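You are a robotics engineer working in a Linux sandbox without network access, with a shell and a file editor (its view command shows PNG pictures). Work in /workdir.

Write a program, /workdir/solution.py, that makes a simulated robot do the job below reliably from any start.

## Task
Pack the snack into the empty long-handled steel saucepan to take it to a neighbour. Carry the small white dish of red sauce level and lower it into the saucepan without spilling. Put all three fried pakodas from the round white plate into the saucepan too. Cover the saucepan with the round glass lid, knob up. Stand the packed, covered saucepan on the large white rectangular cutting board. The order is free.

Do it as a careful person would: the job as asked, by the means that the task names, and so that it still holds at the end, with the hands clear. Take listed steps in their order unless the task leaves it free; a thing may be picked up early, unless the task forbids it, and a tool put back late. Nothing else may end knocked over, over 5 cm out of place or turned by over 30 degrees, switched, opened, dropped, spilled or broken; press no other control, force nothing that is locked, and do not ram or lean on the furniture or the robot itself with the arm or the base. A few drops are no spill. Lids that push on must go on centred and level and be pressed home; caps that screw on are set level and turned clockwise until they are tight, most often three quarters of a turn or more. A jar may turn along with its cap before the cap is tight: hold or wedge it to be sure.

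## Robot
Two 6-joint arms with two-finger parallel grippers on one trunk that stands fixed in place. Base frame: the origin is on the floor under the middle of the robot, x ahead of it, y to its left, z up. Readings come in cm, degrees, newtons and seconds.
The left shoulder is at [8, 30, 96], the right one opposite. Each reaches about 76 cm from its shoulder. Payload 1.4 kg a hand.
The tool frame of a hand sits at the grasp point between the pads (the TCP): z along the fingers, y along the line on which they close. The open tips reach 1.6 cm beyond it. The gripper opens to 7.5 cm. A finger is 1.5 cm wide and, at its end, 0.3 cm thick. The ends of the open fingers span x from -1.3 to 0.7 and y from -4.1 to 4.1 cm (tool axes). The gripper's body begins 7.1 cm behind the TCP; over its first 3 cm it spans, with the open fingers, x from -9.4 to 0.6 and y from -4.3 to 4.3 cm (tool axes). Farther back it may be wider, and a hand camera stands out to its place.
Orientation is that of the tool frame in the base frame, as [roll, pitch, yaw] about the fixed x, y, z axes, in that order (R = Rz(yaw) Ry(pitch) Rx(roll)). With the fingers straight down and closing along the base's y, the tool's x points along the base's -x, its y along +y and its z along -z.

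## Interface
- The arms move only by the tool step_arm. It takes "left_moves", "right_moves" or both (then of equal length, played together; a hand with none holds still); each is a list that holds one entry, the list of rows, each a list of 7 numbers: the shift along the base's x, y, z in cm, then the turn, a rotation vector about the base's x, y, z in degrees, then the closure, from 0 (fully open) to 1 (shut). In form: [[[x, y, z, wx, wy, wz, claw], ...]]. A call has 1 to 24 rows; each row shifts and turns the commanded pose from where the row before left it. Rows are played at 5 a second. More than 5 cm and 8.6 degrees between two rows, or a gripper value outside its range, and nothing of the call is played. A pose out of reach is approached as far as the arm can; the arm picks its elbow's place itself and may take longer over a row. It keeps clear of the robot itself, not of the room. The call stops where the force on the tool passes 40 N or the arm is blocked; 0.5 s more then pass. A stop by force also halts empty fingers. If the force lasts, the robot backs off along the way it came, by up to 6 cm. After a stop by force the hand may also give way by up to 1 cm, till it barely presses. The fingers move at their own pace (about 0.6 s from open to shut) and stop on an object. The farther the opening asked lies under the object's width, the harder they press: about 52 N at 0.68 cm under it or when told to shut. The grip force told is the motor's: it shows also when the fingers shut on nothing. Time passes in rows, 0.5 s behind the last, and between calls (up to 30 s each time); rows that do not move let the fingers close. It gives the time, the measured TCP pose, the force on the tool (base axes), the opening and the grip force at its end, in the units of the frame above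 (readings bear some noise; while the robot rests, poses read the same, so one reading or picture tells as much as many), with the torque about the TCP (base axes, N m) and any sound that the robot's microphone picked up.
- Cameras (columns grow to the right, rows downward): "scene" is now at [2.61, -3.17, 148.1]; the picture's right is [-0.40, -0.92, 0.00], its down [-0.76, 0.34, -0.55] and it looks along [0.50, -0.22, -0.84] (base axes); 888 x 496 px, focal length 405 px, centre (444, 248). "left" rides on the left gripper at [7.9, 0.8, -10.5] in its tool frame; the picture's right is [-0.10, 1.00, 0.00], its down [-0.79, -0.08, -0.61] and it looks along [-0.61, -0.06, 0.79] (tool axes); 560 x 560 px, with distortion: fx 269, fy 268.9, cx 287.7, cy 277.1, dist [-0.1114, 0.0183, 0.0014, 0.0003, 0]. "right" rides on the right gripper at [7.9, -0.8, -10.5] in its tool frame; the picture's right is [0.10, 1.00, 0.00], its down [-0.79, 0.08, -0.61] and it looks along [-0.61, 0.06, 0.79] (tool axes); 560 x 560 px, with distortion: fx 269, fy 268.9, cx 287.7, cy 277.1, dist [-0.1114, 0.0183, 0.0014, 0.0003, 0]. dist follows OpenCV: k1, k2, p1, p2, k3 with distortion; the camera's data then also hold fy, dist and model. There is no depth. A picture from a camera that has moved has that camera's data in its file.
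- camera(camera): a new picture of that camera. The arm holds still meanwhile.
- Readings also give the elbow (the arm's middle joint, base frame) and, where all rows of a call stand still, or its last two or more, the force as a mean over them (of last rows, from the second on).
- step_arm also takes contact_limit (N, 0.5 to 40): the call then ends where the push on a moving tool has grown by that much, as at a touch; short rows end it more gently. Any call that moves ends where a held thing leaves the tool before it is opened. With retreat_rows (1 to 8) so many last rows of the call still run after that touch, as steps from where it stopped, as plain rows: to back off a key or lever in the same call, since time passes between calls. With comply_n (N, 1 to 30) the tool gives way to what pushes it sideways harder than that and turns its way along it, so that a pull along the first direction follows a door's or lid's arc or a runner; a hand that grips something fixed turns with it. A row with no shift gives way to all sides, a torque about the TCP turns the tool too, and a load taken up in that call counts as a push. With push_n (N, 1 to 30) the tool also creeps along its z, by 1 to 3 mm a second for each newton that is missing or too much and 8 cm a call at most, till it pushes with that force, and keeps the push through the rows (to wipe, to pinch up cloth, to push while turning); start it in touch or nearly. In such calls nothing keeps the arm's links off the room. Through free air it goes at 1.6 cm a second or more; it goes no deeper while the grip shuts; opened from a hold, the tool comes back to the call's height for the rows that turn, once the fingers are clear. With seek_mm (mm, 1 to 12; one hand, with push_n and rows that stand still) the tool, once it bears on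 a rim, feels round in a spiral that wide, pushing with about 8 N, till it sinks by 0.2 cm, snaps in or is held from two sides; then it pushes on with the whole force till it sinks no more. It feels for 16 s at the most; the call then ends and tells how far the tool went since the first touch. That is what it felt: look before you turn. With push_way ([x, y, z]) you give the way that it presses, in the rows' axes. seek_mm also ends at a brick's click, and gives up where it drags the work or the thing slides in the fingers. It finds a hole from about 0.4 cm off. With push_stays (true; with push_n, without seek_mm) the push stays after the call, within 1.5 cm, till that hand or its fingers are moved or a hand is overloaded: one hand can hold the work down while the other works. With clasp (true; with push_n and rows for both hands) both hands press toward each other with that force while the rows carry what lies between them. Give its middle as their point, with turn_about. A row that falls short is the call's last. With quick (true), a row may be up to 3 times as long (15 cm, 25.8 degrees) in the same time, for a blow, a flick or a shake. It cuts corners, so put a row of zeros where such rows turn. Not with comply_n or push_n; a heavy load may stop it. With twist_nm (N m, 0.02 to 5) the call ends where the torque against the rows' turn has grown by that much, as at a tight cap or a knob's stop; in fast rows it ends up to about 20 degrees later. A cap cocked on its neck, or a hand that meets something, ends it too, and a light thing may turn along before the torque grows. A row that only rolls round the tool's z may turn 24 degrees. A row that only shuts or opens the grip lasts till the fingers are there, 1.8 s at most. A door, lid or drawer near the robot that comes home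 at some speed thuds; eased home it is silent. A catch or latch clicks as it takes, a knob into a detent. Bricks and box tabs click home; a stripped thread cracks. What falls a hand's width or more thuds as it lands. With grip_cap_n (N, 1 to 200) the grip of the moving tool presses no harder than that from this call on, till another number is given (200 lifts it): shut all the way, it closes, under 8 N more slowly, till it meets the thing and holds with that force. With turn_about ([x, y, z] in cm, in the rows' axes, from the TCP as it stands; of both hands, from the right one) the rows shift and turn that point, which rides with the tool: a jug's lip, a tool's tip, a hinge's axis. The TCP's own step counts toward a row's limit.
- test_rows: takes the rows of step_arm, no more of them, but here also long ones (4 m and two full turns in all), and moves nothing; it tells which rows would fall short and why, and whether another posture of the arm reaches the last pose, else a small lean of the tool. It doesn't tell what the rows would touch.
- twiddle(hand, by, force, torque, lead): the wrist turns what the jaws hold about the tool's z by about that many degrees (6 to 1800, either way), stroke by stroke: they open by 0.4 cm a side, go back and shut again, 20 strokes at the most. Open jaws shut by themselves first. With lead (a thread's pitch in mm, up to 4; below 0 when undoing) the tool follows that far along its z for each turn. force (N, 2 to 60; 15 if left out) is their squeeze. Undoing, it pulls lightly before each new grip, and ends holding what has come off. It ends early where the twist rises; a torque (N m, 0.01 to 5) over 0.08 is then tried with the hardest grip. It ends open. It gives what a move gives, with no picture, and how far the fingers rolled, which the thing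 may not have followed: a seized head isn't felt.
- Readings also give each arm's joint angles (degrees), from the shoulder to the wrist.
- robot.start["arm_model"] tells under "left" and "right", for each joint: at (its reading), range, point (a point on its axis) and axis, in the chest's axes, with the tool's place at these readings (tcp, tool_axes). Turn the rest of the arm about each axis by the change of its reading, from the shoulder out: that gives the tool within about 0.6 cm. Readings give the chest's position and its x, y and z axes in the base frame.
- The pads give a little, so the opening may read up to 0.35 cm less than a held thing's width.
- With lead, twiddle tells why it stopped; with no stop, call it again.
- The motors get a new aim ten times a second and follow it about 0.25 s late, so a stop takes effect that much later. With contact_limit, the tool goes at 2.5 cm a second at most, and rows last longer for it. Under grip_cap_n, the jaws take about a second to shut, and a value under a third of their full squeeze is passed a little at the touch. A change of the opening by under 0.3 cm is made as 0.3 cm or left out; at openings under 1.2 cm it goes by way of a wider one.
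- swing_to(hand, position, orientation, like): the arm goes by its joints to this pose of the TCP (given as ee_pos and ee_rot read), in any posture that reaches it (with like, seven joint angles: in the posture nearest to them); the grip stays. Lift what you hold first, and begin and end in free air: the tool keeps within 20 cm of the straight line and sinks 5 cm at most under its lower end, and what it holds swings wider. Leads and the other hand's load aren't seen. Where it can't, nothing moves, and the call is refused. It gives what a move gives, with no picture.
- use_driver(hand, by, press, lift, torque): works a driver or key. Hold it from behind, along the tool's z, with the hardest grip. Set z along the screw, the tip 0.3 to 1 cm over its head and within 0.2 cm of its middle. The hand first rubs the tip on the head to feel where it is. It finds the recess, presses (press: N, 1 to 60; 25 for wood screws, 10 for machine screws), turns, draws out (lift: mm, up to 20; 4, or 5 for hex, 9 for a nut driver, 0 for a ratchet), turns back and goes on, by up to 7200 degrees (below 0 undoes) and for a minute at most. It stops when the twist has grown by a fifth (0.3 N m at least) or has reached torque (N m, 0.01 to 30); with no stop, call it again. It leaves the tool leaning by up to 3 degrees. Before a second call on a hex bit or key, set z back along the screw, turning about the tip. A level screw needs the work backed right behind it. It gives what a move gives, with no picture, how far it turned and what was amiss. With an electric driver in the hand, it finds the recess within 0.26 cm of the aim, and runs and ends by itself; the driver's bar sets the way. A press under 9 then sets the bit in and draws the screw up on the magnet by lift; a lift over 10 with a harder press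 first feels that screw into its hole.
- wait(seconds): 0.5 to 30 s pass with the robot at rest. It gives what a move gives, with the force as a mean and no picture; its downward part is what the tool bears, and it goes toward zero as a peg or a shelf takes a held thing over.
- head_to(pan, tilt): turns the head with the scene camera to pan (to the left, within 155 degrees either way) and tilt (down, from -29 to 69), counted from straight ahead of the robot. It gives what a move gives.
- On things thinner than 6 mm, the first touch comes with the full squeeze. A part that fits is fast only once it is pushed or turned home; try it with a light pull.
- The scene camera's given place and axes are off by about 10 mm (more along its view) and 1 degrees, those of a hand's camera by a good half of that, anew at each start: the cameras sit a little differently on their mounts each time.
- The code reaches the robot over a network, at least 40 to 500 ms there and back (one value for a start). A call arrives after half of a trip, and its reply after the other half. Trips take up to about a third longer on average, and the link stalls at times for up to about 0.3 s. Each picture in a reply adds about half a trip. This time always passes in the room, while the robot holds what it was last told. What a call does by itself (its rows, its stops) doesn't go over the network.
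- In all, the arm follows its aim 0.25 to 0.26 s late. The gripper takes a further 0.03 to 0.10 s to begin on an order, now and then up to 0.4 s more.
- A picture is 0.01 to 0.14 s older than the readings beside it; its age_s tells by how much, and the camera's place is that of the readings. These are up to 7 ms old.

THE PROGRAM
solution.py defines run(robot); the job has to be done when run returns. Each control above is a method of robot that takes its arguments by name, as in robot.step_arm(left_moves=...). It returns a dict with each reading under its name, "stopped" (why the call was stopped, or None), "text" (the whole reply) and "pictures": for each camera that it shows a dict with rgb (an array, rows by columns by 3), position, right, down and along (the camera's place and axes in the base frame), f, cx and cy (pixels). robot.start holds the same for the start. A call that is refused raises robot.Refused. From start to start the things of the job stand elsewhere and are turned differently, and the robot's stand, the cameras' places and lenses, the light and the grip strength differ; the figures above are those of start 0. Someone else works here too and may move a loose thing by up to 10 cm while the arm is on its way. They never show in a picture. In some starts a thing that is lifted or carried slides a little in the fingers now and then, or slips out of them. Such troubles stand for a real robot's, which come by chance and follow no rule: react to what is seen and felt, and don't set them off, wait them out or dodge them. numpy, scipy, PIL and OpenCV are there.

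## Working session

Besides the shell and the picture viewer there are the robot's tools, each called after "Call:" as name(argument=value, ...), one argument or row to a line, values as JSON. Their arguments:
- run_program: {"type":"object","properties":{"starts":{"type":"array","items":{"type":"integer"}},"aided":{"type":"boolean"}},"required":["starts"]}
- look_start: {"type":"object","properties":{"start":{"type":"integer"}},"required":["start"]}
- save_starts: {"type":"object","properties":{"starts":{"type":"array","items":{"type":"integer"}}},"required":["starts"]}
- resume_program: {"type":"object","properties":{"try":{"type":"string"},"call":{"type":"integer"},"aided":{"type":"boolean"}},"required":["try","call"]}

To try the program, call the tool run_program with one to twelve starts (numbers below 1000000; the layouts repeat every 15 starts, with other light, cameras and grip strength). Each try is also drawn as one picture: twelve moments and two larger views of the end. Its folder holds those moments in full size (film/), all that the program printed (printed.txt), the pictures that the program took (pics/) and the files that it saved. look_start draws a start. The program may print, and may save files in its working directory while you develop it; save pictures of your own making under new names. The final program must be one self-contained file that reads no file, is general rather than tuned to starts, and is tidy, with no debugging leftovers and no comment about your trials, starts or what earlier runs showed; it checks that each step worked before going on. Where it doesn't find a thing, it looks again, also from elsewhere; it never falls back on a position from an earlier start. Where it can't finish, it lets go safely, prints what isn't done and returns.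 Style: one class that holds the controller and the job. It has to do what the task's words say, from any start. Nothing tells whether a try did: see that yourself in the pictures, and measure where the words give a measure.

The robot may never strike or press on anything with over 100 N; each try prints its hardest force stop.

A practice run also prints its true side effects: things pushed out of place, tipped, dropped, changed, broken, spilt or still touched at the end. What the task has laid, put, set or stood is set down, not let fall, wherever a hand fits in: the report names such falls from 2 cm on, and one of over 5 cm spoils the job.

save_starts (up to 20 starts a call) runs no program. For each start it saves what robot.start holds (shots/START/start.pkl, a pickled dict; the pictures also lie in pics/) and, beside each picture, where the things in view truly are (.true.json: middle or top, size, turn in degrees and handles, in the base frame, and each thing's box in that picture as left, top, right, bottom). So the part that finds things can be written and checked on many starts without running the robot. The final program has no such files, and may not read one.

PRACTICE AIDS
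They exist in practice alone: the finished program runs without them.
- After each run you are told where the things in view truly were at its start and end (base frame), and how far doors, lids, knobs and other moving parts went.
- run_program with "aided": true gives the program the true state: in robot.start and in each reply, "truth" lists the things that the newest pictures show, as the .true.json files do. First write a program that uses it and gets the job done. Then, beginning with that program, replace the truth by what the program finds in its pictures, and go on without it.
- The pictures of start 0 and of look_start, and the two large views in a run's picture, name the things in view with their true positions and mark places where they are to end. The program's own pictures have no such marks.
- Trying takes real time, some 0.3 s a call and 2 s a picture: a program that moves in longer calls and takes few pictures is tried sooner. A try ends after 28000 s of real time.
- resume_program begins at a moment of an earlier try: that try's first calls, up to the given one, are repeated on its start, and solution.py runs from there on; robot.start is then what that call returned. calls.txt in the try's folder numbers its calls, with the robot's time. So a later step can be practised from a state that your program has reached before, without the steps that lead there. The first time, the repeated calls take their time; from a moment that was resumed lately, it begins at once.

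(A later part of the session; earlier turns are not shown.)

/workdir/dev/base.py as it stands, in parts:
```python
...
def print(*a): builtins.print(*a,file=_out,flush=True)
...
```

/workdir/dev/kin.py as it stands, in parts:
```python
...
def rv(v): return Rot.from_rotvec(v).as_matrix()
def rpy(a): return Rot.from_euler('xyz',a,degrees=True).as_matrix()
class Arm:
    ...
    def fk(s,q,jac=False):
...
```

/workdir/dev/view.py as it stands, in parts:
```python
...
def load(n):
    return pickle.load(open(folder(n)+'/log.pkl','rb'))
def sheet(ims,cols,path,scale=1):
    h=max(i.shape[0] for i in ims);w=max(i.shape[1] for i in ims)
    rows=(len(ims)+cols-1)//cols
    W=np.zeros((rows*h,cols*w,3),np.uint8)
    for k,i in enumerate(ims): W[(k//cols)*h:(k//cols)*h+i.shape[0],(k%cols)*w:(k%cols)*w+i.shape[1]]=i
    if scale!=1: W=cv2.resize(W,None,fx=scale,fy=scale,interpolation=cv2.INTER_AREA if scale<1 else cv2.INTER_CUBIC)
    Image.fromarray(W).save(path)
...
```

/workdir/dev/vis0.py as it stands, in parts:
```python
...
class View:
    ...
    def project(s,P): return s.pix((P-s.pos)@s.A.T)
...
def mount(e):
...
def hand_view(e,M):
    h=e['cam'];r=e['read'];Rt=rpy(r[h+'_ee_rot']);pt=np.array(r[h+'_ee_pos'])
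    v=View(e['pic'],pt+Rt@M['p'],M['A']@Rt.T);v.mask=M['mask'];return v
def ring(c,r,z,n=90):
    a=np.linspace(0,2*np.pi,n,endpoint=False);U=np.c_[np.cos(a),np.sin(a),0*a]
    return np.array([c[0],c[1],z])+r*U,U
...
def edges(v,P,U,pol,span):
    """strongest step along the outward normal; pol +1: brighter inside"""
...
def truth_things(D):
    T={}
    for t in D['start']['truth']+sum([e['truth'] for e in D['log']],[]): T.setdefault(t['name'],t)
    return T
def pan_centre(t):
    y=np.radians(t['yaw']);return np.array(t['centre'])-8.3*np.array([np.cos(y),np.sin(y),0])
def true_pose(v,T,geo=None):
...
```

View /workdir/pics/v.png

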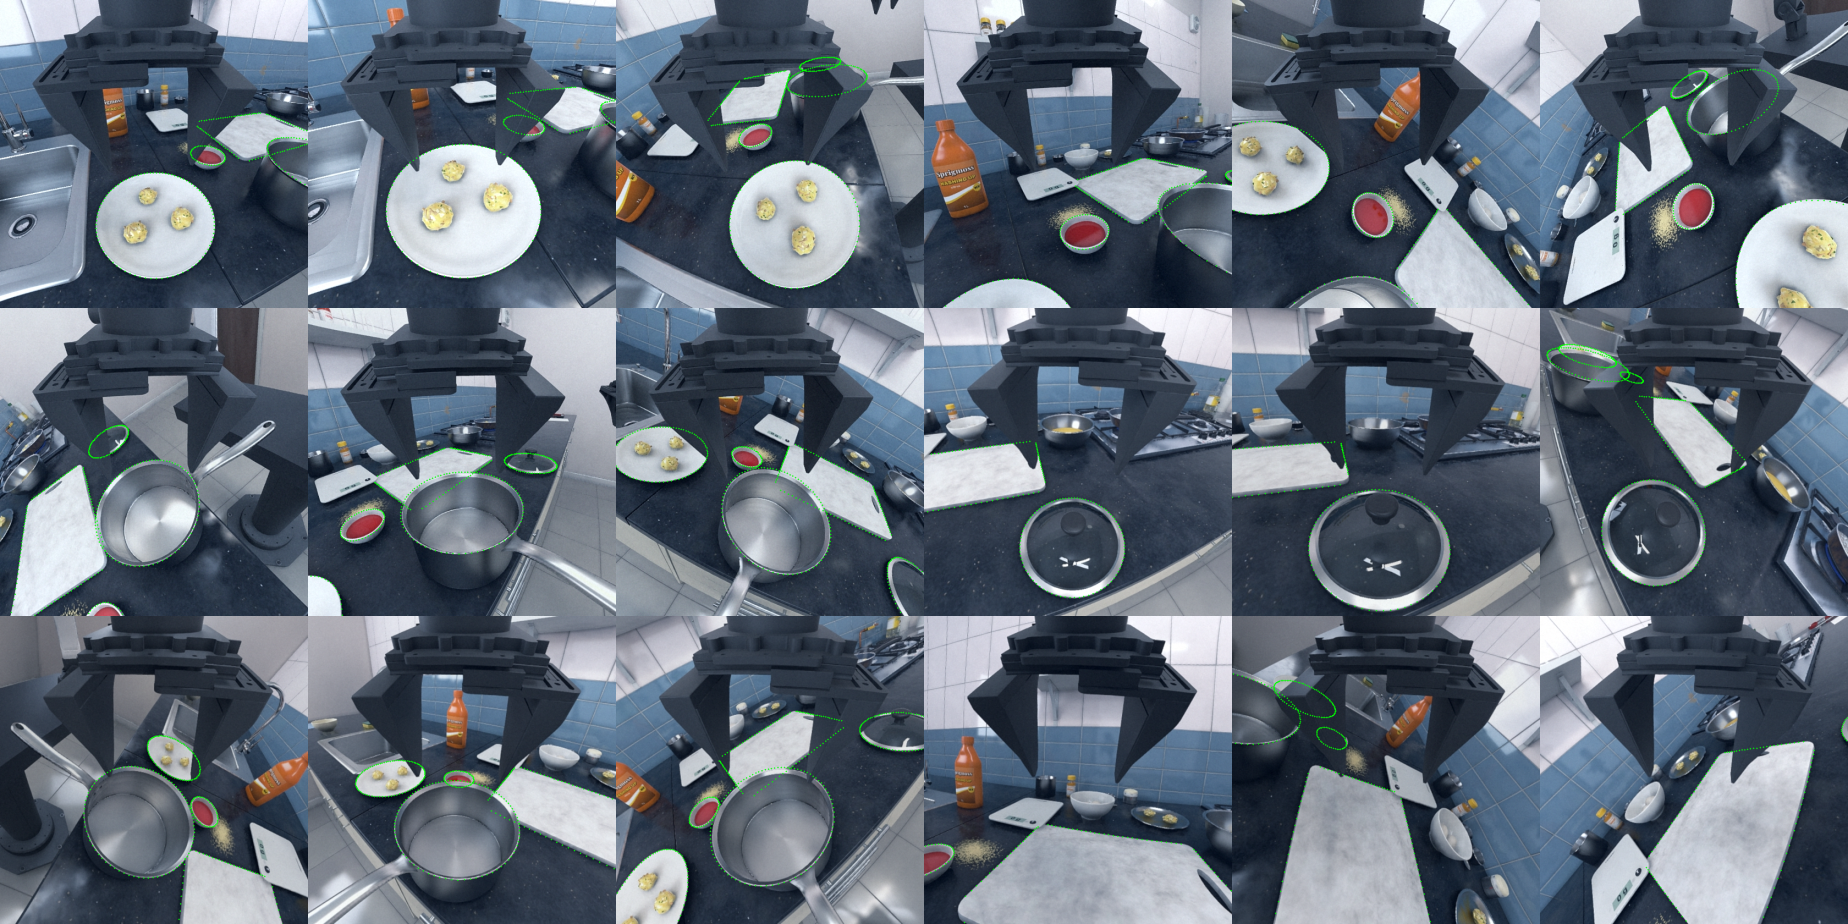

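```bash
cd /workdir/dev && grep mount /tmp/o.txt; cat > errfit.py <<'EOF'
import pickle
from kin import *
from scipy.optimize import least_squares
np.set_printoptions(precision=2,suppress=True,linewidth=200)
O=pickle.load(open('true_poses.pkl','rb'))
for key in sorted({(o['run'],o['h']) for o in O}):
    S=[o for o in O if (o['run'],o['h'])==key and o['n']>100];h=key[1];a=Arm(S[0]['model'])
    def res(x,full):
        r=[]
        for o in S:
            q=np.radians(np.array(o['read'][h+'_joint angles'])[[0,1,3,4,5,6]])
            p0,R0=a.fk(q);p,R=a.fk(q+np.radians(x[:6]));p=p-p0+o['read'][h+'_ee_pos'];R=R@R0.T@rpy(o['read'][h+'_ee_rot'])
            if full: R=R@rv(np.radians(x[6:9]))
            r.append(np.r_[(p-o['p'])/.15,np.degrees(Rot.from_matrix(R@o['R'].T).as_rotvec())/.4])
        return np.r_[np.concatenate(r),x[:6]/3,x[6:]/3]
    for full in (0,1):
        s=least_squares(res,np.zeros(9),args=(full,),loss='soft_l1');r=s.fun[:-9].reshape(-1,6)*[.15,.15,.15,.4,.4,.4]
        r0=res(np.zeros(9),0)[:-9].reshape(-1,6)*[.15,.15,.15,.4,.4,.4]
        print(key,s.x,'rms',np.sqrt((r**2).mean(0)),'raw' if not full else '',np.sqrt((r0**2).mean(0)) if not full else '')
EOF
python3 errfit.py
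```

```text
4:14 left mount [-0.17 -0.3   0.61] [ 0.21  0.28 -0.09] 1.4
4:14 right mount [-0.07 -0.03  0.04] [ 0.72 -0.19  0.07] 0.4
5:2 left mount [0.08 0.37 1.03] [-0.1   0.38 -0.2 ] 0.8
5:2 right mount [ 0.22  0.21 -0.61] [ 0.19 -0.11  0.07] 3.3
5:7 left mount [0.1  0.28 0.2 ] [-0.28 -0.3  -0.13] 1.4
5:7 right mount [ 0.52 -0.1  -1.17] [ 0.18 -0.27  0.07] 2.9
5:8 left mount [-0.09  0.4  -0.2 ] [-0.35  0.27  0.28] 2.3
5:8 right mount [0.32 0.12 0.51] [-0.2  -0.33  0.01] 2.7
5:0 left mount [ 0.19 -0.38  0.28] [-0.07  0.28  0.51] 0.6
5:0 right mount [ 0.01 -0.69  0.48] [-0.39 -1.   -0.43] 3.3
('4:14', 'left') [-1.31  2.25 -3.3   3.61 -3.03 -1.85  0.    0.    0.  ] rms [0.13 0.11 0.17 0.68 0.39 0.11] raw [0.17 0.49 0.6  1.67 2.86 1.79]
('4:14', 'left') [-1.4   2.41 -3.6   3.86 -3.23 -1.56 -0.27 -0.1   0.37] rms [0.13 0.11 0.17 0.67 0.31 0.1 ]  
('4:14', 'right') [ 0.3  -0.37 -0.03  0.27  0.65  1.57  0.    0.    0.  ] rms [0.07 0.1  0.17 0.42 0.26 0.13] raw [0.23 0.09 0.33 0.46 0.35 1.4 ]
('4:14', 'right') [ 0.4  -0.22 -0.25  0.5   0.79  0.76 -0.04 -0.27  0.92] rms [0.08 0.09 0.17 0.39 0.24 0.1 ]  
('5:0', 'left') [-0.14  4.11 -6.61  5.79  0.85 -1.51  0.    0.    0.  ] rms [0.1  0.12 0.18 0.3  0.35 0.2 ] raw [0.13 0.48 0.57 2.86 2.44 0.89]
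('5:0', 'left') [-0.24  4.08 -6.54  5.73  0.66 -1.03 -0.23  0.1   0.57] rms [0.1  0.12 0.19 0.3  0.28 0.18]  
('5:0', 'right') [ 0.52  1.49 -2.02  2.67  1.52  0.96  0.    0.    0.  ] rms [0.18 0.18 0.28 0.49 0.38 0.17] raw [0.18 0.3  0.28 1.84 1.76 0.99]
('5:0', 'right') [ 0.4   1.61 -2.2   2.84  1.32  1.41  0.22 -0.14 -0.54] rms [0.18 0.18 0.29 0.5  0.32 0.16]  
('5:2', 'left') [ 0.13 -0.28 -0.63  0.36  0.31  0.56  0.    0.    0.  ] rms [0.13 0.24 0.25 0.35 0.38 0.16] raw [0.18 0.22 0.58 0.32 0.67 0.54]
('5:2', 'left') [ 0.08 -0.38 -0.44  0.19  0.07 -0.02 -0.34  0.19 -0.54] rms [0.14 0.23 0.24 0.37 0.25 0.13]  
('5:2', 'right') [-1.18  1.24 -2.15  2.43 -2.12  5.33  0.    0.    0.  ] rms [0.2  0.4  0.32 0.92 0.4  0.33] raw [0.22 0.61 0.22 4.3  2.92 4.5 ]
('5:2', 'right') [-1.06  1.59 -2.9   3.07 -2.26  2.89  0.19 -0.45  2.63] rms [0.2  0.43 0.29 0.85 0.31 0.26]  
('5:7', 'left') [-0.36  4.53 -7.62  5.79 -0.22 -2.68  0.    0.    0.  ] rms [0.16 0.12 0.16 0.53 0.39 1.62] raw [0.27 0.33 0.55 2.55 2.04 3.  ]
('5:7', 'left') [-0.38  4.39 -7.34  5.57 -0.22 -2.23  0.03  0.14  0.49] rms [0.15 0.11 0.16 0.55 0.4  1.62]  
('5:7', 'right') [-0.13  0.23 -0.95  1.09 -0.61 -0.5   0.    0.    0.  ] rms [0.08 0.12 0.14 0.42 0.61 0.18] raw [0.18 0.11 0.26 0.55 0.66 0.61]
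('5:7', 'right') [-0.16  0.37 -1.18  1.3  -0.73 -0.76  0.19 -0.23  0.27] rms [0.09 0.12 0.14 0.42 0.52 0.18]  
('5:8', 'left') [ 0.57  2.27 -4.01  3.06  1.95 -0.97  0.    0.    0.  ] rms [0.11 0.11 0.16 0.53 0.56 0.27] raw [0.08 0.1  0.27 2.66 1.09 0.75]
('5:8', 'left') [ 0.43  2.01 -3.52  2.68  1.57 -0.56 -0.44  0.4   0.54] rms [0.09 0.09 0.16 0.51 0.42 0.22]  
('5:8', 'right') [ 0.57 -0.26 -0.29  0.16  1.16  0.19  0.    0.    0.  ] rms [0.15 0.22 0.15 0.57 0.57 0.18] raw [0.17 0.26 0.45 0.93 0.78 0.25]
('5:8', 'right') [ 0.6  -0.33 -0.18  0.09  1.12 -0.75  0.02  0.1   0.99] rms [0.16 0.22 0.14 0.58 0.57 0.17]  
```

```bash
cd /workdir/dev && python3 - <<'EOF'
from vis0 import *
ims=[]
for n,ks in (('5:0',(11,17,18)),('5:7',(12,17,19))):
    D=load(n);T=truth_things(D);M={}
    for e in D['log']:
        if e['tag']=='wall' and e['cam'] not in M: M[e['cam']]=mount(e)
    for k in ks:
        e=D['log'][k];v=hand_view(e,M[e['cam']]);true_pose(v,T)
        uv=v.project(ring(pan_centre(T['saucepan']),9.5,96.65)[0]);c=(uv.max(0)+uv.min(0))/2;s=(uv.max(0)-uv.min(0)).max()
        k=600/s;A=np.array([[-k,0,300+k*c[0]],[0,-k,300+k*c[1]]])
        ims.append(cv2.warpAffine(v.rgb,A,(600,600),flags=cv2.INTER_CUBIC))
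sheet(ims,3,'/workdir/pics/v.png')
EOF
```

```text
(no output)
```

View /workdir/pics/v.png

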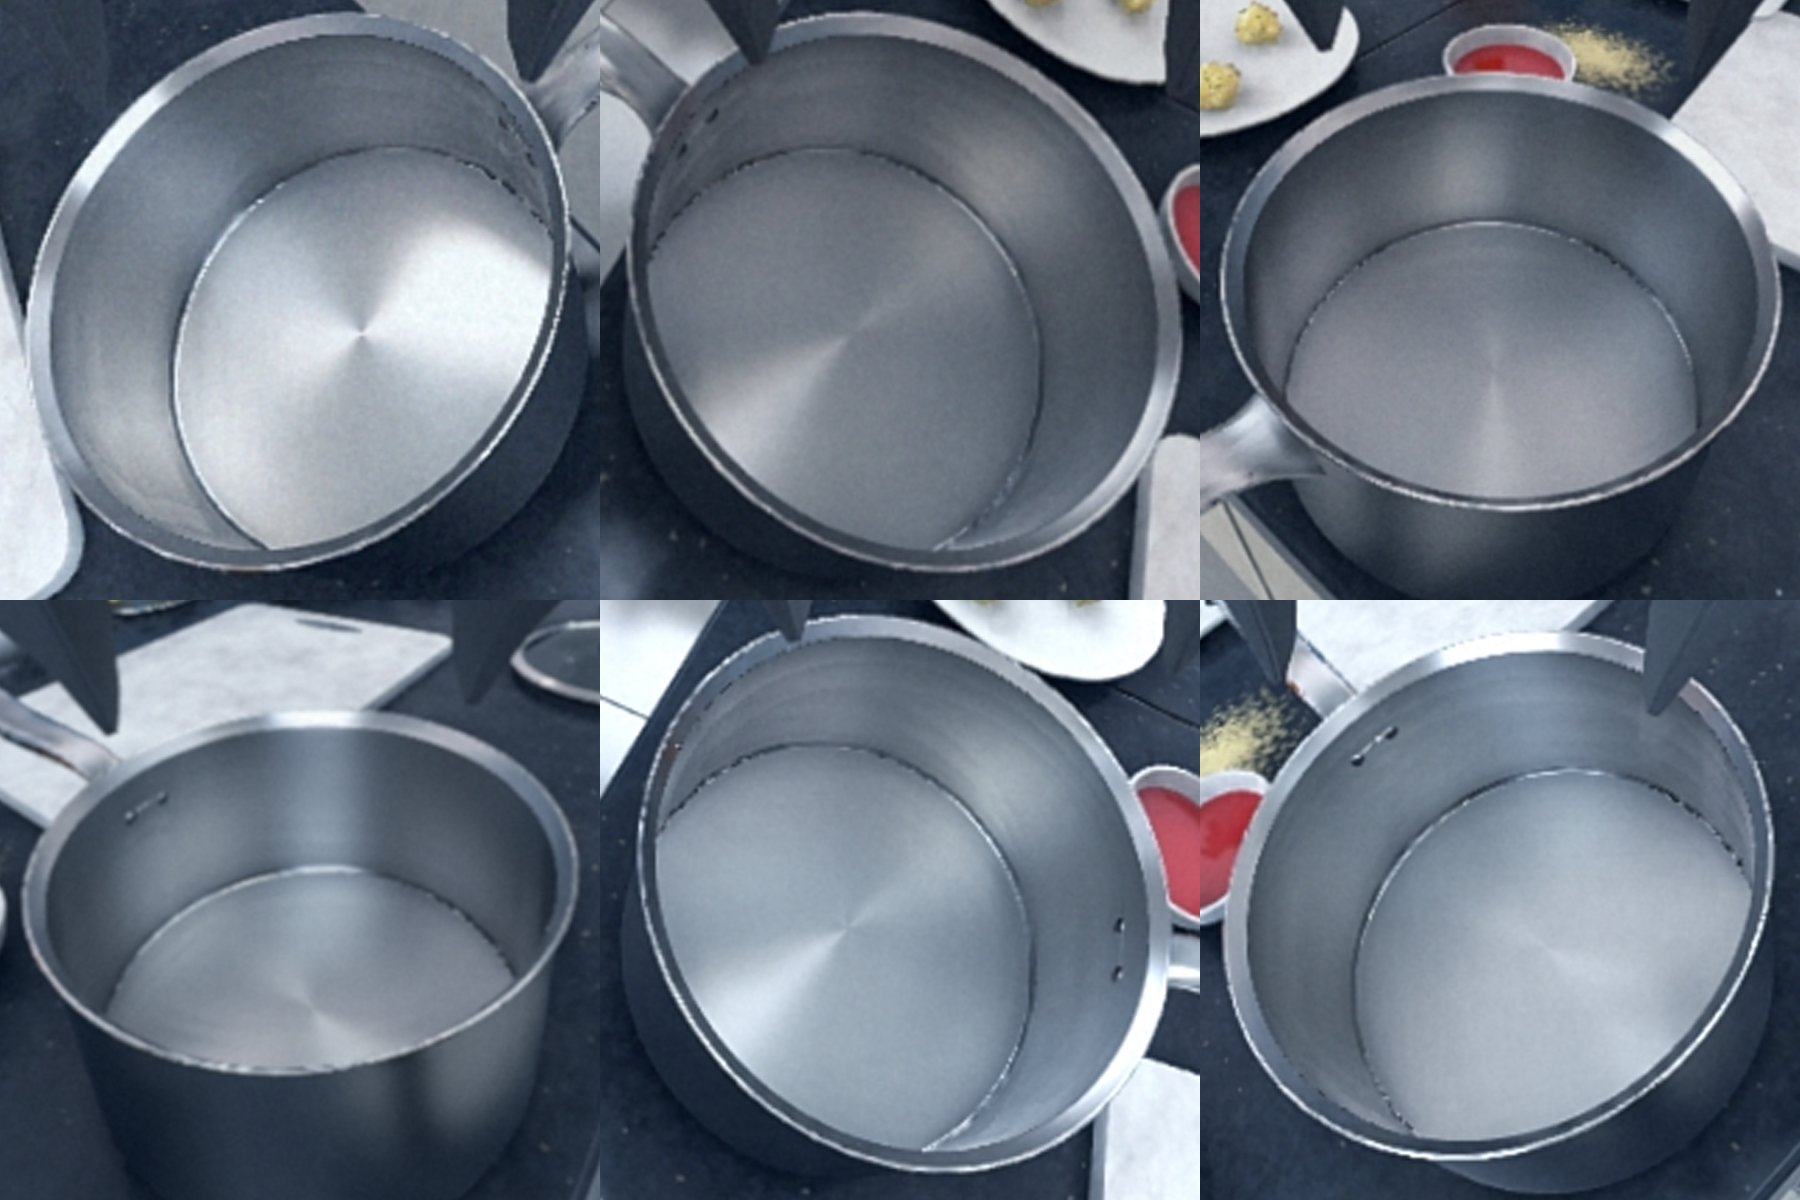

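```bash
cd /workdir/dev && cat > p1_geom.py <<'EOF'
"""Pack the sauce dish and the pakodas into the saucepan, stand it on the board and cover it.

Lengths are in cm and angles in radians unless a name or a comment says otherwise.
"""
from types import SimpleNamespace

import cv2
import numpy as np
from scipy.ndimage import map_coordinates, maximum_filter
from scipy.optimize import least_squares
from scipy.spatial.transform import Rotation

HANDS = ("left", "right")
SIDE = {"left": 1, "right": -1}
JOINTS = [0, 1, 3, 4, 5, 6]
UP = np.array([0.0, 0.0, 1.0])
DEG = np.pi / 180

# Radius of each round thing's rim and the rim's height over its foot.
RIMS = {"pan": (8.9, 9.65), "dish": (4.2, 2.9), "plate": (9.93, 1.9), "lid": (9.0, 1.0)}
COUNTER_HEIGHT = 87.0
BOARD_SIZE = np.array([38.0, 26.0])
BOARD_HEIGHT = 1.1

# Corners of the left hand's fingers in the tool frame with the jaws shut, and the way each
# moves as they open: the two tips, the two outer heels and the end of the rack.
FINGER_CORNERS = np.array([[0.65, 0.17, 1.6], [0.65, -0.17, 1.6], [0.41, 2.53, -6.6],
                           [0.73, -2.39, -6.08], [0.64, -3.39, -6.36]])
FINGER_SIDES = np.array([1, -1, 1, -1, 1])

# Layout of the estimated state: joint offsets, the head camera's error, the counter's height,
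# the places of the things, and the part of a hand's pose error that is new in every picture.
STATE = {"left": np.arange(0, 6), "right": np.arange(6, 12), "scene": np.arange(12, 18),
         "counter": np.arange(18, 19), "pan": np.arange(19, 21), "dish": np.arange(21, 23),
         "plate": np.arange(23, 25), "lid": np.arange(25, 27), "play": np.arange(27, 33)}
PLAY = np.array([0.15, 0.15, 0.2, 0.5 * DEG, 0.5 * DEG, 0.3 * DEG])


# ---------------------------------------------------------------------------- geometry

def turn(vector):
    """Rotation matrix of a rotation vector."""
    return cv2.Rodrigues(np.asarray(vector, float))[0]


def turn_between(start, end):
    """Rotation vector, in base axes, that takes one orientation to another."""
    return Rotation.from_matrix(end @ start.T).as_rotvec()


def nearest_rotation(matrix):
    u, _, vt = np.linalg.svd(np.asarray(matrix, float))
    return u @ vt


def heading(angle):
    return np.array([np.cos(angle), np.sin(angle), 0.0])


def bearing(vector):
    return np.arctan2(vector[1], vector[0])


def wrap(angle):
    return (angle + np.pi) % (2 * np.pi) - np.pi


def flat(vector):
    return np.hypot(vector[..., 0], vector[..., 1])


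def at_height(point, z):
    return np.array([point[0], point[1], z])


def leaning(azimuth, tilt, roll=0.0):
    """Tool orientation: fingers down, rolled about the vertical, then leaned toward an azimuth."""
    return turn(UP * azimuth) @ turn([0, -tilt, 0]) @ turn(UP * roll) @ np.diag([-1.0, 1.0, -1.0])


def circle(radius, count=72):
    angles = np.linspace(0, 2 * np.pi, count, endpoint=False)
    return radius * np.stack([np.cos(angles), np.sin(angles), 0 * angles], axis=1)


def read_arm(model, chest):
    axes = np.array(model["axis"], float)[JOINTS]
    return SimpleNamespace(at=np.array(model["at"])[JOINTS] * DEG,
                           limits=np.array(model["range"])[JOINTS] * DEG,
                           points=np.array(model["point"])[JOINTS] + chest,
                           axes=axes / np.linalg.norm(axes, axis=1)[:, None],
                           tcp=np.array(model["tcp"]) + chest,
                           tool=nearest_rotation(np.array(model["tool_axes"]).T))


def forward(arm, joints):
    """Tool position, tool orientation and Jacobian at these joint angles."""
    rot, shift, axes, points = np.eye(3), np.zeros(3), [], []
    for axis, point, angle in zip(arm.axes, arm.points, joints - arm.at):
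        axes.append(rot @ axis)
        points.append(rot @ point + shift)
        rot = rot @ turn(axis * angle)
        shift = points[-1] - rot @ point
    tcp = rot @ arm.tcp + shift
    return tcp, rot @ arm.tool, np.hstack([np.cross(axes, tcp - np.array(points)), axes]).T


def inverse(arm, position, rot, joints):
    """Joint angles nearest to a tool pose, and by how much they miss it."""
    scale = np.array([1, 1, 1, 20, 20, 20.0])
    for _ in range(40):
        tcp, tool, jacobian = forward(arm, joints)
        miss = scale * np.r_[position - tcp, turn_between(tool, rot)]
        if np.linalg.norm(miss) < 0.01:
            break
        jacobian = jacobian * scale[:, None]
        step = np.linalg.solve(jacobian.T @ jacobian + np.eye(6), jacobian.T @ miss)
        moved = np.clip(joints + step * min(1, 0.5 / np.abs(step).max()), *arm.limits.T)
        if np.abs(moved - joints).max() < 1e-4:
            break
        joints = moved
    return joints, np.linalg.norm(miss)


# ---------------------------------------------------------------------------- pictures

def read_picture(picture):
    grey = cv2.GaussianBlur(picture["rgb"].astype(np.float32).mean(axis=2), (0, 0), 0.8)
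    return SimpleNamespace(rgb=picture["rgb"], grey=grey, hidden=np.zeros(grey.shape, bool),
                           position=np.array(picture["position"], float),
                           axes=nearest_rotation([picture[k] for k in ("right", "down", "along")]),
                           focal=np.array([picture["f"], picture.get("fy", picture["f"])], float),
                           centre=np.array([picture["cx"], picture["cy"]], float),
                           lens=np.array(picture.get("dist", np.zeros(5)), float))


def to_pixels(view, points):
    """Pixels of points given in the camera's own axes."""
    depth = np.maximum(points[..., 2], 1e-2)
    x, y = points[..., 0] / depth, points[..., 1] / depth
    k1, k2, p1, p2, k3 = view.lens
    r2 = np.minimum(x * x + y * y, 4.0)
    gain = 1 + r2 * (k1 + r2 * (k2 + r2 * k3))
    return view.centre + view.focal * np.stack([x * gain + 2 * p1 * x * y + p2 * (r2 + 2 * x * x),
                                                y * gain + 2 * p2 * x * y + p1 * (r2 + 2 * y * y)], -1)


def project(view, points):
    return to_pixels(view, (points - view.position) @ view.axes.T)


def visible(view, pixels):
    size = np.array(view.grey.shape[::-1])
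    index = np.clip(pixels, 0, size - 1).round().astype(int)
    inside = ((pixels > 2) & (pixels < size - 3)).all(axis=-1)
    return inside & ~view.hidden[index[..., 1], index[..., 0]]


def sample(image, pixels):
    return map_coordinates(image, [pixels[..., 1], pixels[..., 0]], order=1, mode="nearest")


def plan_view(view, middle, half, cell):
    """The picture as seen from straight above, on the level plane through a point."""
    steps = np.arange(-half, half + cell / 2, cell)
    points = middle + np.stack(np.meshgrid(steps, steps, [0.0], indexing="ij"), -1)[:, :, 0]
    pixels = project(view, points)
    rgb = cv2.remap(view.rgb, np.clip(pixels, -9, 2000).astype(np.float32), None, cv2.INTER_LINEAR,
                    borderMode=cv2.BORDER_REPLICATE).astype(np.float32)
    return SimpleNamespace(points=points, rgb=rgb, grey=rgb.mean(axis=2), cell=cell,
                           seen=visible(view, pixels))


def outline_response(plan, outline):
    """How well a bright shape with this anticlockwise outline fits at each cell of a plan view."""
    smooth = cv2.GaussianBlur(plan.grey, (0, 0), 0.35 / plan.cell)
    slope = np.array(np.gradient(smooth, plan.cell))
    slope *= plan.seen / (np.hypot(*slope) + 25)
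    tangent = np.roll(outline, -1, axis=0) - np.roll(outline, 1, axis=0)
    inward = np.stack([-tangent[:, 1], tangent[:, 0]]) / flat(tangent)
    cells = np.round(outline[:, :2] / plan.cell).astype(int)
    half = np.abs(cells).max()
    response = 0
    for part, weight in zip(slope, inward):
        kernel = np.zeros((2 * half + 1, 2 * half + 1), np.float32)
        np.add.at(kernel, tuple((cells + half).T), weight / len(outline))
        response = response + cv2.filter2D(part, -1, kernel, borderType=cv2.BORDER_CONSTANT)
    return response


def peaks(plan, response, count):
    """The places of a response's highest local maxima."""
    top = (response == maximum_filter(response, int(2 / plan.cell))) & (response > 0.08)
    return plan.points[top][np.argsort(-response[top])[:count]]


def find_edges(view, pixels, span):
    """For each point of an outline: its outward normal, the offset of the nearby edge from bright
    to dark along it, whether that edge is clear, and whether the place is in view."""
    tangent = np.roll(pixels, -1, axis=0) - np.roll(pixels, 1, axis=0)
    normal = np.stack([-tangent[:, 1], tangent[:, 0]], 1) / (flat(tangent)[:, None] + 1e-9)
    offsets = np.arange(-span, span + 0.01, 0.5)
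    line = pixels[:, None] + offsets[:, None] * normal[:, None]
    step = sample(view.grey, line - 0.75 * normal[:, None]) - sample(view.grey, line + 0.75 * normal[:, None])
    best = (step * (1 - 0.3 * (offsets / span) ** 2)).argmax(axis=1)
    inner = np.clip(best, 1, len(offsets) - 2)
    before, at, after = (step[np.arange(len(pixels)), inner + k] for k in (-1, 0, 1))
    offset = offsets[inner] + 0.25 * np.clip((before - after) / (before - 2 * at + after - 1e-9), -2, 2)
    in_view = visible(view, line).all(axis=1)
    return normal, offset, in_view & (at > 5) & (best == inner), in_view


def fit_outline(view, outline, guess, mean, cov, free, spans=(12, 8, 5, 3, 3)):
    """Fit the free values of a state with a Gaussian prior, so that outline(state), a closed row
    of points in camera axes, lies on the picture's edges."""
    state = guess.copy()
    for span in spans:
        pixels = to_pixels(view, outline(state))
        normal, offset, clear, in_view = find_edges(view, pixels, span)
        slopes = np.zeros((len(pixels), len(state)))
        for k in free:
            nudged = state.copy()
            nudged[k] += 1e-4
            slopes[:, k] = ((to_pixels(view, outline(nudged)) - pixels) * normal).sum(axis=1) / 1e-4
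        rest, prior = offset, np.linalg.inv(cov)
        for scale in (span / 2, span / 3, span / 4, span / 5):
            weight = clear / (1 + (rest / scale) ** 2) ** 2 / max(1.0, span / 3) ** 2
            information = prior + slopes.T @ (weight[:, None] * slopes)
            step = np.linalg.solve(information, slopes.T @ (weight * offset) + prior @ (mean - state))
            rest = offset - slopes @ step
        state = state + step
    on_edge = clear & (np.abs(rest) < 1.2)
    return SimpleNamespace(state=state, cov=np.linalg.inv(information), support=on_edge.mean(),
                           match=on_edge.sum() / max(in_view.sum(), 1))


def redness(rgb):
    return (rgb[..., 0] - np.maximum(rgb[..., 1], rgb[..., 2])) / (rgb[..., 0] + 20.0)


def yellowness(rgb):
    return (np.minimum(rgb[..., 0], rgb[..., 1]) - rgb[..., 2]) / (rgb[..., 1] + 20.0)


def looks_like(view, name, rim):
    """Whether what lies inside a rim at this place looks like the thing of that name."""
    radius = RIMS[name][0]

    def inside(image, *shares):
        pixels = project(view, rim + np.vstack([circle(radius * share, 36) for share in shares]))
        pixels = pixels[visible(view, pixels)]
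        return sample(image, pixels) if len(pixels) > 10 else np.array([np.nan])

    if name == "dish":
        return np.percentile(inside(redness(view.rgb.astype(np.float32)), 0.2, 0.4, 0.6), 60) > 0.3
    white = np.percentile(view.grey, 98)
    low, middle = np.percentile(inside(view.grey, 0.45, 0.6, 0.75, 0.82), [20, 50]) / white
    if name == "lid":
        return middle < 0.7 * np.median(inside(view.grey, 0.94)) / white
    if name == "plate":
        return low > 0.62
    return low < 0.7 and middle > 0.3


def gripper_outline(view):
    """The dark gripper against a bright background: its mask and its contour."""
    large = cv2.resize(view.rgb.max(axis=2).astype(np.float32), None, fx=4, fy=4, interpolation=cv2.INTER_CUBIC)
    dark = cv2.morphologyEx((large < 100).astype(np.uint8), cv2.MORPH_OPEN, np.ones((7, 7)))
    labels = cv2.connectedComponents(dark)[1]
    body = (labels == labels[int(0.9 * len(labels)), labels.shape[1] // 2]).astype(np.uint8)
    contour = max(cv2.findContours(body, cv2.RETR_EXTERNAL, cv2.CHAIN_APPROX_NONE)[0], key=len)
    return body[2::4, 2::4], contour[:, 0] / 4 - 0.375


def fit_mount(view, side, gap, position, axes):
    """The hand camera's true place and axes in the tool frame, from the corners of the fingers."""
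    corners = (FINGER_CORNERS + np.outer(FINGER_SIDES, [0, gap / 2, 0])) * [1, side, 1]
    ways = np.array([[0, -1], [0, -1], [1, 0], [-1, 0], [-0.7, -0.7]]) * [side, 1]
    contour = gripper_outline(view)[1]

    def expected(x):
        return to_pixels(view, (corners - position - x[:3] @ axes) @ (turn(x[3:]) @ axes).T)

    x = np.zeros(6)
    for windows in ([45, 45, 70, 70, 0], [12, 12, 20, 20, 14]):
        found, weight = expected(x), np.zeros((5, 1))
        for k, window in enumerate(windows):
            near = contour[flat(contour - found[k]) < window]
            if len(near):
                reach = near @ ways[k]
                found[k], weight[k] = near[reach > reach.max() - 0.6].mean(axis=0), 2 if k < 2 else 1
        fit = least_squares(lambda x: np.r_[(weight * (expected(x) - found)).ravel(),
                                            x / [0.35, 0.35, 0.8, 0.007, 0.007, 0.007]], x, loss="soft_l1")
        x = fit.x
    good = weight.all() and np.sort(np.abs(fit.fun[:10]))[-3] < 1.5
    return SimpleNamespace(position=position + x[:3] @ axes, axes=turn(x[3:]) @ axes, good=good)


class Unfinished(Exception):
    """A step of the job could not be done."""


EOF
cat > p2_core.py <<'EOF'
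class SnackPacker:
    """The controller of both arms and the job that they do."""

    def __init__(self, robot):
        self.robot = robot
        self.reading = robot.start
        chest = np.array(robot.start["chest position"], float)
        self.arm = {hand: read_arm(robot.start["arm_model"][hand], chest) for hand in HANDS}
        self.claw = dict.fromkeys(HANDS, 0.0)
        self.mount = {}
        self.base = dict.fromkeys(RIMS, 0.0)
        self.state = np.zeros(33)
        self.state[STATE["counter"]] = COUNTER_HEIGHT
        self.cov = np.eye(33)
        self.forget("scene", [0.8, 0.8, 1.5, DEG, DEG, DEG])
        self.forget("counter", 0.5)
        for name in RIMS:
            self.forget(name, 30.0)
        for hand in HANDS:
            arm = self.arm[hand]
            working = inverse(arm, arm.points[1] + [46, 0, 0], leaning(0, 25 * DEG), arm.at)[0]
            shift = forward(arm, working)[2][:3] / 0.5
            self.cov[np.ix_(STATE[hand], STATE[hand])] = np.linalg.inv(np.eye(6) / (3.5 * DEG) ** 2 + shift.T @ shift)

    # ------------------------------------------------------------------------ estimates

    def forget(self, name, spread):
        """Make a part of the state as uncertain as given, and independent of the rest."""
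        index = STATE[name]
        self.cov[index, :] = self.cov[:, index] = 0
        self.cov[index, index] = np.square(spread)

    @property
    def counter(self):
        return self.state[STATE["counter"]][0]

    def rim(self, name, state=None):
        """The middle of a round thing's rim."""
        state = self.state if state is None else state
        return np.r_[state[STATE[name]], state[STATE["counter"]] + self.base[name] + RIMS[name][1]]

    def joints(self, hand):
        return np.array(self.reading[hand + "_joint angles"])[JOINTS] * DEG

    def read_pose(self, hand):
        return (np.array(self.reading[hand + "_ee_pos"], float),
                Rotation.from_euler("xyz", self.reading[hand + "_ee_rot"], degrees=True).as_matrix())

    def exact_joints(self, hand):
        """The joint readings, refined by the finer reading of the tool's pose."""
        return inverse(self.arm[hand], *self.read_pose(hand), self.joints(hand))[0]

    def pose(self, hand):
        """The tool's true pose as far as it is known."""
        return forward(self.arm[hand], self.exact_joints(hand) + self.state[STATE[hand]])[:2]

    def gap(self, hand):
        return self.reading[hand + "_finger_gap"]

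    # ------------------------------------------------------------------------ seeing

    def picture(self, camera):
        view = read_picture(self.robot.camera(camera=camera)["pictures"][camera])
        view.camera, view.given = camera, (view.position, view.axes)
        if camera in self.mount:
            view.joints = self.exact_joints(camera)
            view.hidden = self.gripper_mask(camera)
        if camera in self.mount or camera == "scene":
            self.forget("play", PLAY)
            self.state[STATE["play"]] = 0
            view.position, view.axes = self.camera_pose(view, self.state)
        return view

    def camera_pose(self, view, state):
        error = state[STATE[view.camera]]
        if view.camera == "scene":
            position, axes = view.given
            return position + error[:3] @ axes, turn(error[3:]) @ axes
        tcp, tool, _ = forward(self.arm[view.camera], view.joints + error)
        play, mount = state[STATE["play"]], self.mount[view.camera]
        tool = turn(play[3:]) @ tool
        return tcp + play[:3] + tool @ mount.position, mount.axes @ tool.T

    def gripper_mask(self, hand):
        """The pixels that the hand's own gripper hides at its present opening."""
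        masks = self.mount[hand].masks
        nearest = min(masks, key=lambda gap: abs(gap - self.gap(hand)))
        width = 5 + 2 * int(12 * abs(nearest - self.gap(hand)))
        return cv2.dilate(masks[nearest], np.ones((5, width))) > 0

    def calibrate_mount(self, hand):
        """Fit the hand camera's mount to a picture of the open fingers; tell whether it fits well."""
        view = self.picture(hand)
        tcp, tool = self.read_pose(hand)
        position, axes = view.given
        mount = fit_mount(view, SIDE[hand], self.gap(hand), (position - tcp) @ tool, axes @ tool)
        mount.masks = {self.gap(hand): gripper_outline(view)[0]}
        self.mount[hand] = mount
        return mount.good

    def sight(self, view, name, near=None, within=13.0):
        """Find a round thing in a picture and update all estimates with it.

        Gives the middle of its rim as it lies relative to that camera, or None if it isn't seen.
        """
        radius = RIMS[name][0]
        middle = self.rim(name) if near is None else at_height(near, self.rim(name)[2])
        plan = plan_view(view, middle, within + radius + 2, 0.25)
        response = np.max([outline_response(plan, circle(radius * scale, 144))
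                           for scale in (0.92, 0.96, 1.0, 1.04, 1.08)], axis=0)
        response[flat(plan.points - middle) > within] = 0
        places = [place for place in peaks(plan, response, 40) if looks_like(view, name, place)]
        ring, index = circle(radius), STATE[name]
        free = np.r_[STATE[view.camera], STATE["counter"], index, STATE["play"][:6 * (view.camera in HANDS)]]

        def outline(state):
            position, axes = self.camera_pose(view, state)
            return (self.rim(name, state) + ring - position) @ axes.T

        loose = self.cov.copy()
        loose[index, :] = loose[:, index] = 0
        loose[index, index] = 100.0
        fits = []
        for place in places[:3]:
            guess = self.state.copy()
            guess[index] = place[:2]
            spans = (6, 4, 3, 2) if view.camera == "scene" else (12, 8, 5, 3, 3)
            fits.append(fit_outline(view, outline, guess, guess, loose, free, spans))
        fits = [fit for fit in fits if fit.support > 0.33 and fit.match > 0.5]
        if not fits:
            return None
        fit = max(fits, key=lambda fit: fit.support)
        jump = fit.state[index] - self.state[index]
        spread = (fit.cov + self.cov)[np.ix_(index, index)]
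        if flat(jump) < 3 and jump @ np.linalg.solve(spread, jump) < 6:
            self.cov[index, index] += 0.1 ** 2
            fit = fit_outline(view, outline, fit.state, self.state, self.cov, free, (3, 3))
        self.state, self.cov = fit.state, fit.cov
        view.fit = fit
        view.position, view.axes = self.camera_pose(view, self.state)
        return self.as_felt(view, self.rim(name))

    def as_felt(self, view, point):
        """Where to send the tool for a point seen in a picture: the hand's play is taken out."""
        if view.camera == "scene":
            return point
        state = self.state.copy()
        state[STATE["play"]] = 0
        position, axes = self.camera_pose(view, state)
        return position + (view.axes @ (point - view.position)) @ axes

EOF
cat > t_vis.py <<'EOF'
import sys,time,pickle
exec(open('p1_geom.py').read()+open('p2_core.py').read())
from view import load,sheet,label
np.set_printoptions(precision=2,suppress=True,linewidth=200)
O=pickle.load(open('true_poses.pkl','rb'))
class Fake:
    def __init__(s,D): s.start=D['start']
    def camera(s,camera): return {'pictures':{camera:s.e['pic']}}
def truth(D):
    T={}
    for t in D['start']['truth']+sum([e['truth'] for e in D['log']],[]): T.setdefault(t['name'],t)
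    t=T['saucepan'];y=np.radians(t['yaw'])
    return {'pan':np.array(t['centre'])-8.3*heading(y),'dish':np.array(T['dip dish']['centre']),'plate':np.array(T['side plate']['centre']),'lid':np.array(T['saucepan lid']['centre'])}
for n in sys.argv[1:]:
    D=load(n);T=truth(D);f=Fake(D);b=SnackPacker(f);print('==',n)
    for e in D['log']:
        f.e=e;b.reading=e['read'];h=e['cam']
        if e['tag']=='wall':
            if h not in b.mount: print(h,b.calibrate_mount(h),b.mount[h].position)
            continue
        if e['tag']=='board': continue
        v=b.picture(h);t0=time.time()
        for name in (['plate','lid','pan','dish'] if h=='scene' else [e['tag']]):
            p=b.sight(v,name,[52,-10],60) if h=='scene' else b.sight(v,name)
            if p is None: print('  ',h[0],name,'NOT FOUND');continue
            tp=at_height(T[name],87+RIMS[name][1]);s=f'   {h[0]} {name:5} abs {p-tp} sup {v.fit.support:.2f} {v.fit.match:.2f}'
            for o in O:
                if o['run']==n and o['read']['time_s']==e['read']['time_s'] and o['h']==h:
                    pp,R=b.pose(h);s+=f" rel {(p-pp)-(tp-o['p'])} rot {np.degrees(turn_between(o['R'],R))}"
            print(s,round(time.time()-t0,1))
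    print(np.degrees(b.state[:12]),b.counter)
EOF
python3 t_vis.py 5:0 5:2 5:7
```

```text
== 5:0
left True [  8.08   0.97 -10.01]
right True [ 8.2  -0.87 -9.61]
   s plate abs [-0.55 -1.27 -0.24] sup 1.00 1.00 0.5
   s lid   abs [-0.45 -1.08 -0.22] sup 0.99 0.99 0.9
   s pan NOT FOUND
   s dish  abs [-0.39 -1.24 -0.22] sup 0.81 0.81 1.9
   l plate abs [-0.34 -0.46  0.12] sup 1.00 1.00 rel [ 0.23 -0.05  0.32] rot [-0.05 -1.25 -0.74] 0.2
   l plate abs [-0.47 -0.33  0.02] sup 0.92 1.00 rel [ 0.03 -0.01  0.07] rot [-0.16 -0.37 -0.02] 0.2
   l plate abs [-0.39 -0.32  0.18] sup 0.97 1.00 rel [ 0.05 -0.    0.09] rot [-0.07 -0.13  1.53] 0.2
   l dish  abs [-0.65 -0.42  0.39] sup 0.97 0.97 rel [-0.22 -0.08  0.57] rot [-0.78 -0.53 -0.22] 0.1
   l dish  abs [-0.39 -0.3   0.34] sup 0.93 0.93 rel [ 0.06 -0.09  0.37] rot [-0.4  -0.73  0.22] 0.1
   l dish  abs [-0.54 -0.18  0.35] sup 0.83 0.83 rel [-0.13  0.15  0.7 ] rot [-0.41 -0.2  -0.23] 0.1
   l pan NOT FOUND
   l pan NOT FOUND
   l pan NOT FOUND
   r lid   abs [-0.23 -0.01  0.12] sup 0.99 0.99 rel [ 0.06  0.12 -0.01] rot [0.17 0.01 1.61] 0.1
   r lid   abs [-0.27 -0.04  0.16] sup 0.79 0.79 rel [0.04 0.06 0.  ] rot [0.08 0.02 1.5 ] 0.1
   r lid   abs [-0.37 -0.04  0.11] sup 0.97 0.97 rel [-0.09  0.06  0.03] rot [-0.03  0.41  1.  ] 0.1
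   r pan NOT FOUND
   r pan NOT FOUND
   r pan NOT FOUND
[ 0.21  2.4  -3.08  3.69  0.74 -1.13  0.3   0.41 -0.66  2.19  0.71  0.03] 87.09496454647162
== 5:2
left True [ 7.06  0.76 -9.88]
right True [  8.13  -0.62 -11.19]
   s plate abs [-0.81 -1.13 -0.07] sup 1.00 1.00 0.5
   s lid   abs [ 0.59 -1.08 -0.05] sup 0.99 0.99 0.9
   s pan NOT FOUND
   s dish  abs [-0.31 -0.88 -0.05] sup 0.79 0.79 1.7
   l plate abs [-0.04 -0.46 -0.03] sup 1.00 1.00 rel [ 0.02 -0.12  0.25] rot [ 0.15 -0.5  -1.83] 0.1
   l plate abs [ 0.06 -0.43  0.01] sup 0.85 1.00 rel [ 0.   -0.02  0.07] rot [ 0.05 -0.19 -1.34] 0.3
   l plate abs [ 0.15 -0.28  0.08] sup 0.83 1.00 rel [-0.08 -0.08  0.09] rot [-0.22  0.29  0.76] 0.2
   l dish  abs [-0.05 -0.15  0.23] sup 0.96 0.96 rel [-0.47  0.05  0.92] rot [-1.   -0.4  -0.02] 0.1
   l dish  abs [ 0.16 -0.02  0.26] sup 0.96 0.96 rel [0.   0.02 0.42] rot [-0.06 -0.66  0.45] 0.2
   l dish  abs [0.04 0.24 0.22] sup 0.83 0.83 rel [-0.3   0.12  0.87] rot [-0.55 -0.01 -0.14] 0.1
   l pan NOT FOUND
   l pan NOT FOUND
   l pan NOT FOUND
   r lid   abs [ 0.06 -0.11 -0.03] sup 0.88 0.98 rel [0.18 0.05 0.04] rot [-0.24 -0.43  3.5 ] 0.1
   r lid   abs [ 0.12 -0.11 -0.  ] sup 0.75 0.75 rel [ 0.17  0.   -0.07] rot [-0.65 -0.65  3.63] 0.1
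   r lid   abs [ 0.13 -0.17  0.1 ] sup 0.99 0.99 rel [ 0.25 -0.56  0.03] rot [-1.85 -0.7   1.45] 0.1
   r pan NOT FOUND
   r pan NOT FOUND
   r pan NOT FOUND
[ 0.01 -0.79  1.51 -1.5  -0.31  0.19 -1.46  0.36 -0.42  0.61 -3.25  3.61] 87.01774369799445
== 5:7
left True [  7.6    0.82 -10.5 ]
right True [  8.74  -0.25 -11.4 ]
   s plate abs [ 0.08 -0.7   0.07] sup 1.00 1.00 0.6
   s lid   abs [-0.2  -0.88  0.07] sup 1.00 1.00 1.0
   s pan   abs [ 33.69 -49.68   0.06] sup 0.54 0.54 1.4
   s dish  abs [-0.01 -0.91  0.07] sup 0.82 0.82 1.8
   l plate abs [-0.34 -0.23  0.24] sup 1.00 1.00 rel [0.32 0.04 0.46] rot [-0.07 -1.59  1.12] 0.2
   l plate abs [-0.41 -0.07  0.13] sup 0.90 1.00 rel [0.12 0.1  0.08] rot [-0.54 -0.32  6.97] 0.2
   l plate abs [-0.39 -0.14  0.28] sup 0.97 1.00 rel [0.36 0.11 0.12] rot [ 0.33 -1.23  2.88] 0.2
   l dish  abs [-0.72 -0.28  0.58] sup 0.96 0.96 rel [-0.44 -0.03  0.81] rot [-1.15 -0.37 -0.11] 0.2
   l dish  abs [-0.52 -0.24  0.55] sup 0.93 0.93 rel [-0.08 -0.08  0.56] rot [-0.34 -0.73  0.16] 0.2
   l dish  abs [-0.52 -0.05  0.53] sup 0.83 0.83 rel [-0.09  0.27  0.82] rot [-0.47 -0.36 -0.06] 0.1
   l pan   abs [ 30.21 -43.36   1.08] sup 0.92 0.92 rel [ 30.7  -43.3    1.42] rot [-0.74  0.01 -0.38] 0.3
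   l pan   abs [ 29.57 -43.62   0.55] sup 0.71 0.71 rel [ 30.02 -43.59   0.76] rot [-0.82  0.01 -0.46] 0.2
   l pan   abs [ 29.13 -44.17   0.87] sup 0.81 0.81 rel [ 29.7  -44.09   1.05] rot [-0.52  0.16 -0.15] 0.2
   r lid   abs [-0.08  0.08  0.01] sup 0.99 0.99 rel [-0.09  0.05 -0.03] rot [ 0.25  0.22 -0.82] 0.1
   r lid   abs [0.02 0.13 0.02] sup 0.76 0.76 rel [-0.21 -0.02  0.01] rot [ 0.64  0.9  -4.44] 0.1
   r lid   abs [-0.09  0.05 -0.01] sup 0.96 0.96 rel [-0.07  0.03  0.11] rot [0.09 0.17 0.06] 0.1
   r pan NOT FOUND
   r pan NOT FOUND
   r pan NOT FOUND
[-0.33  2.8  -3.64  3.57 -0.13 -2.32 -0.61 -0.71  0.67 -0.1  -1.57 -0.55] 87.00816239882462
```

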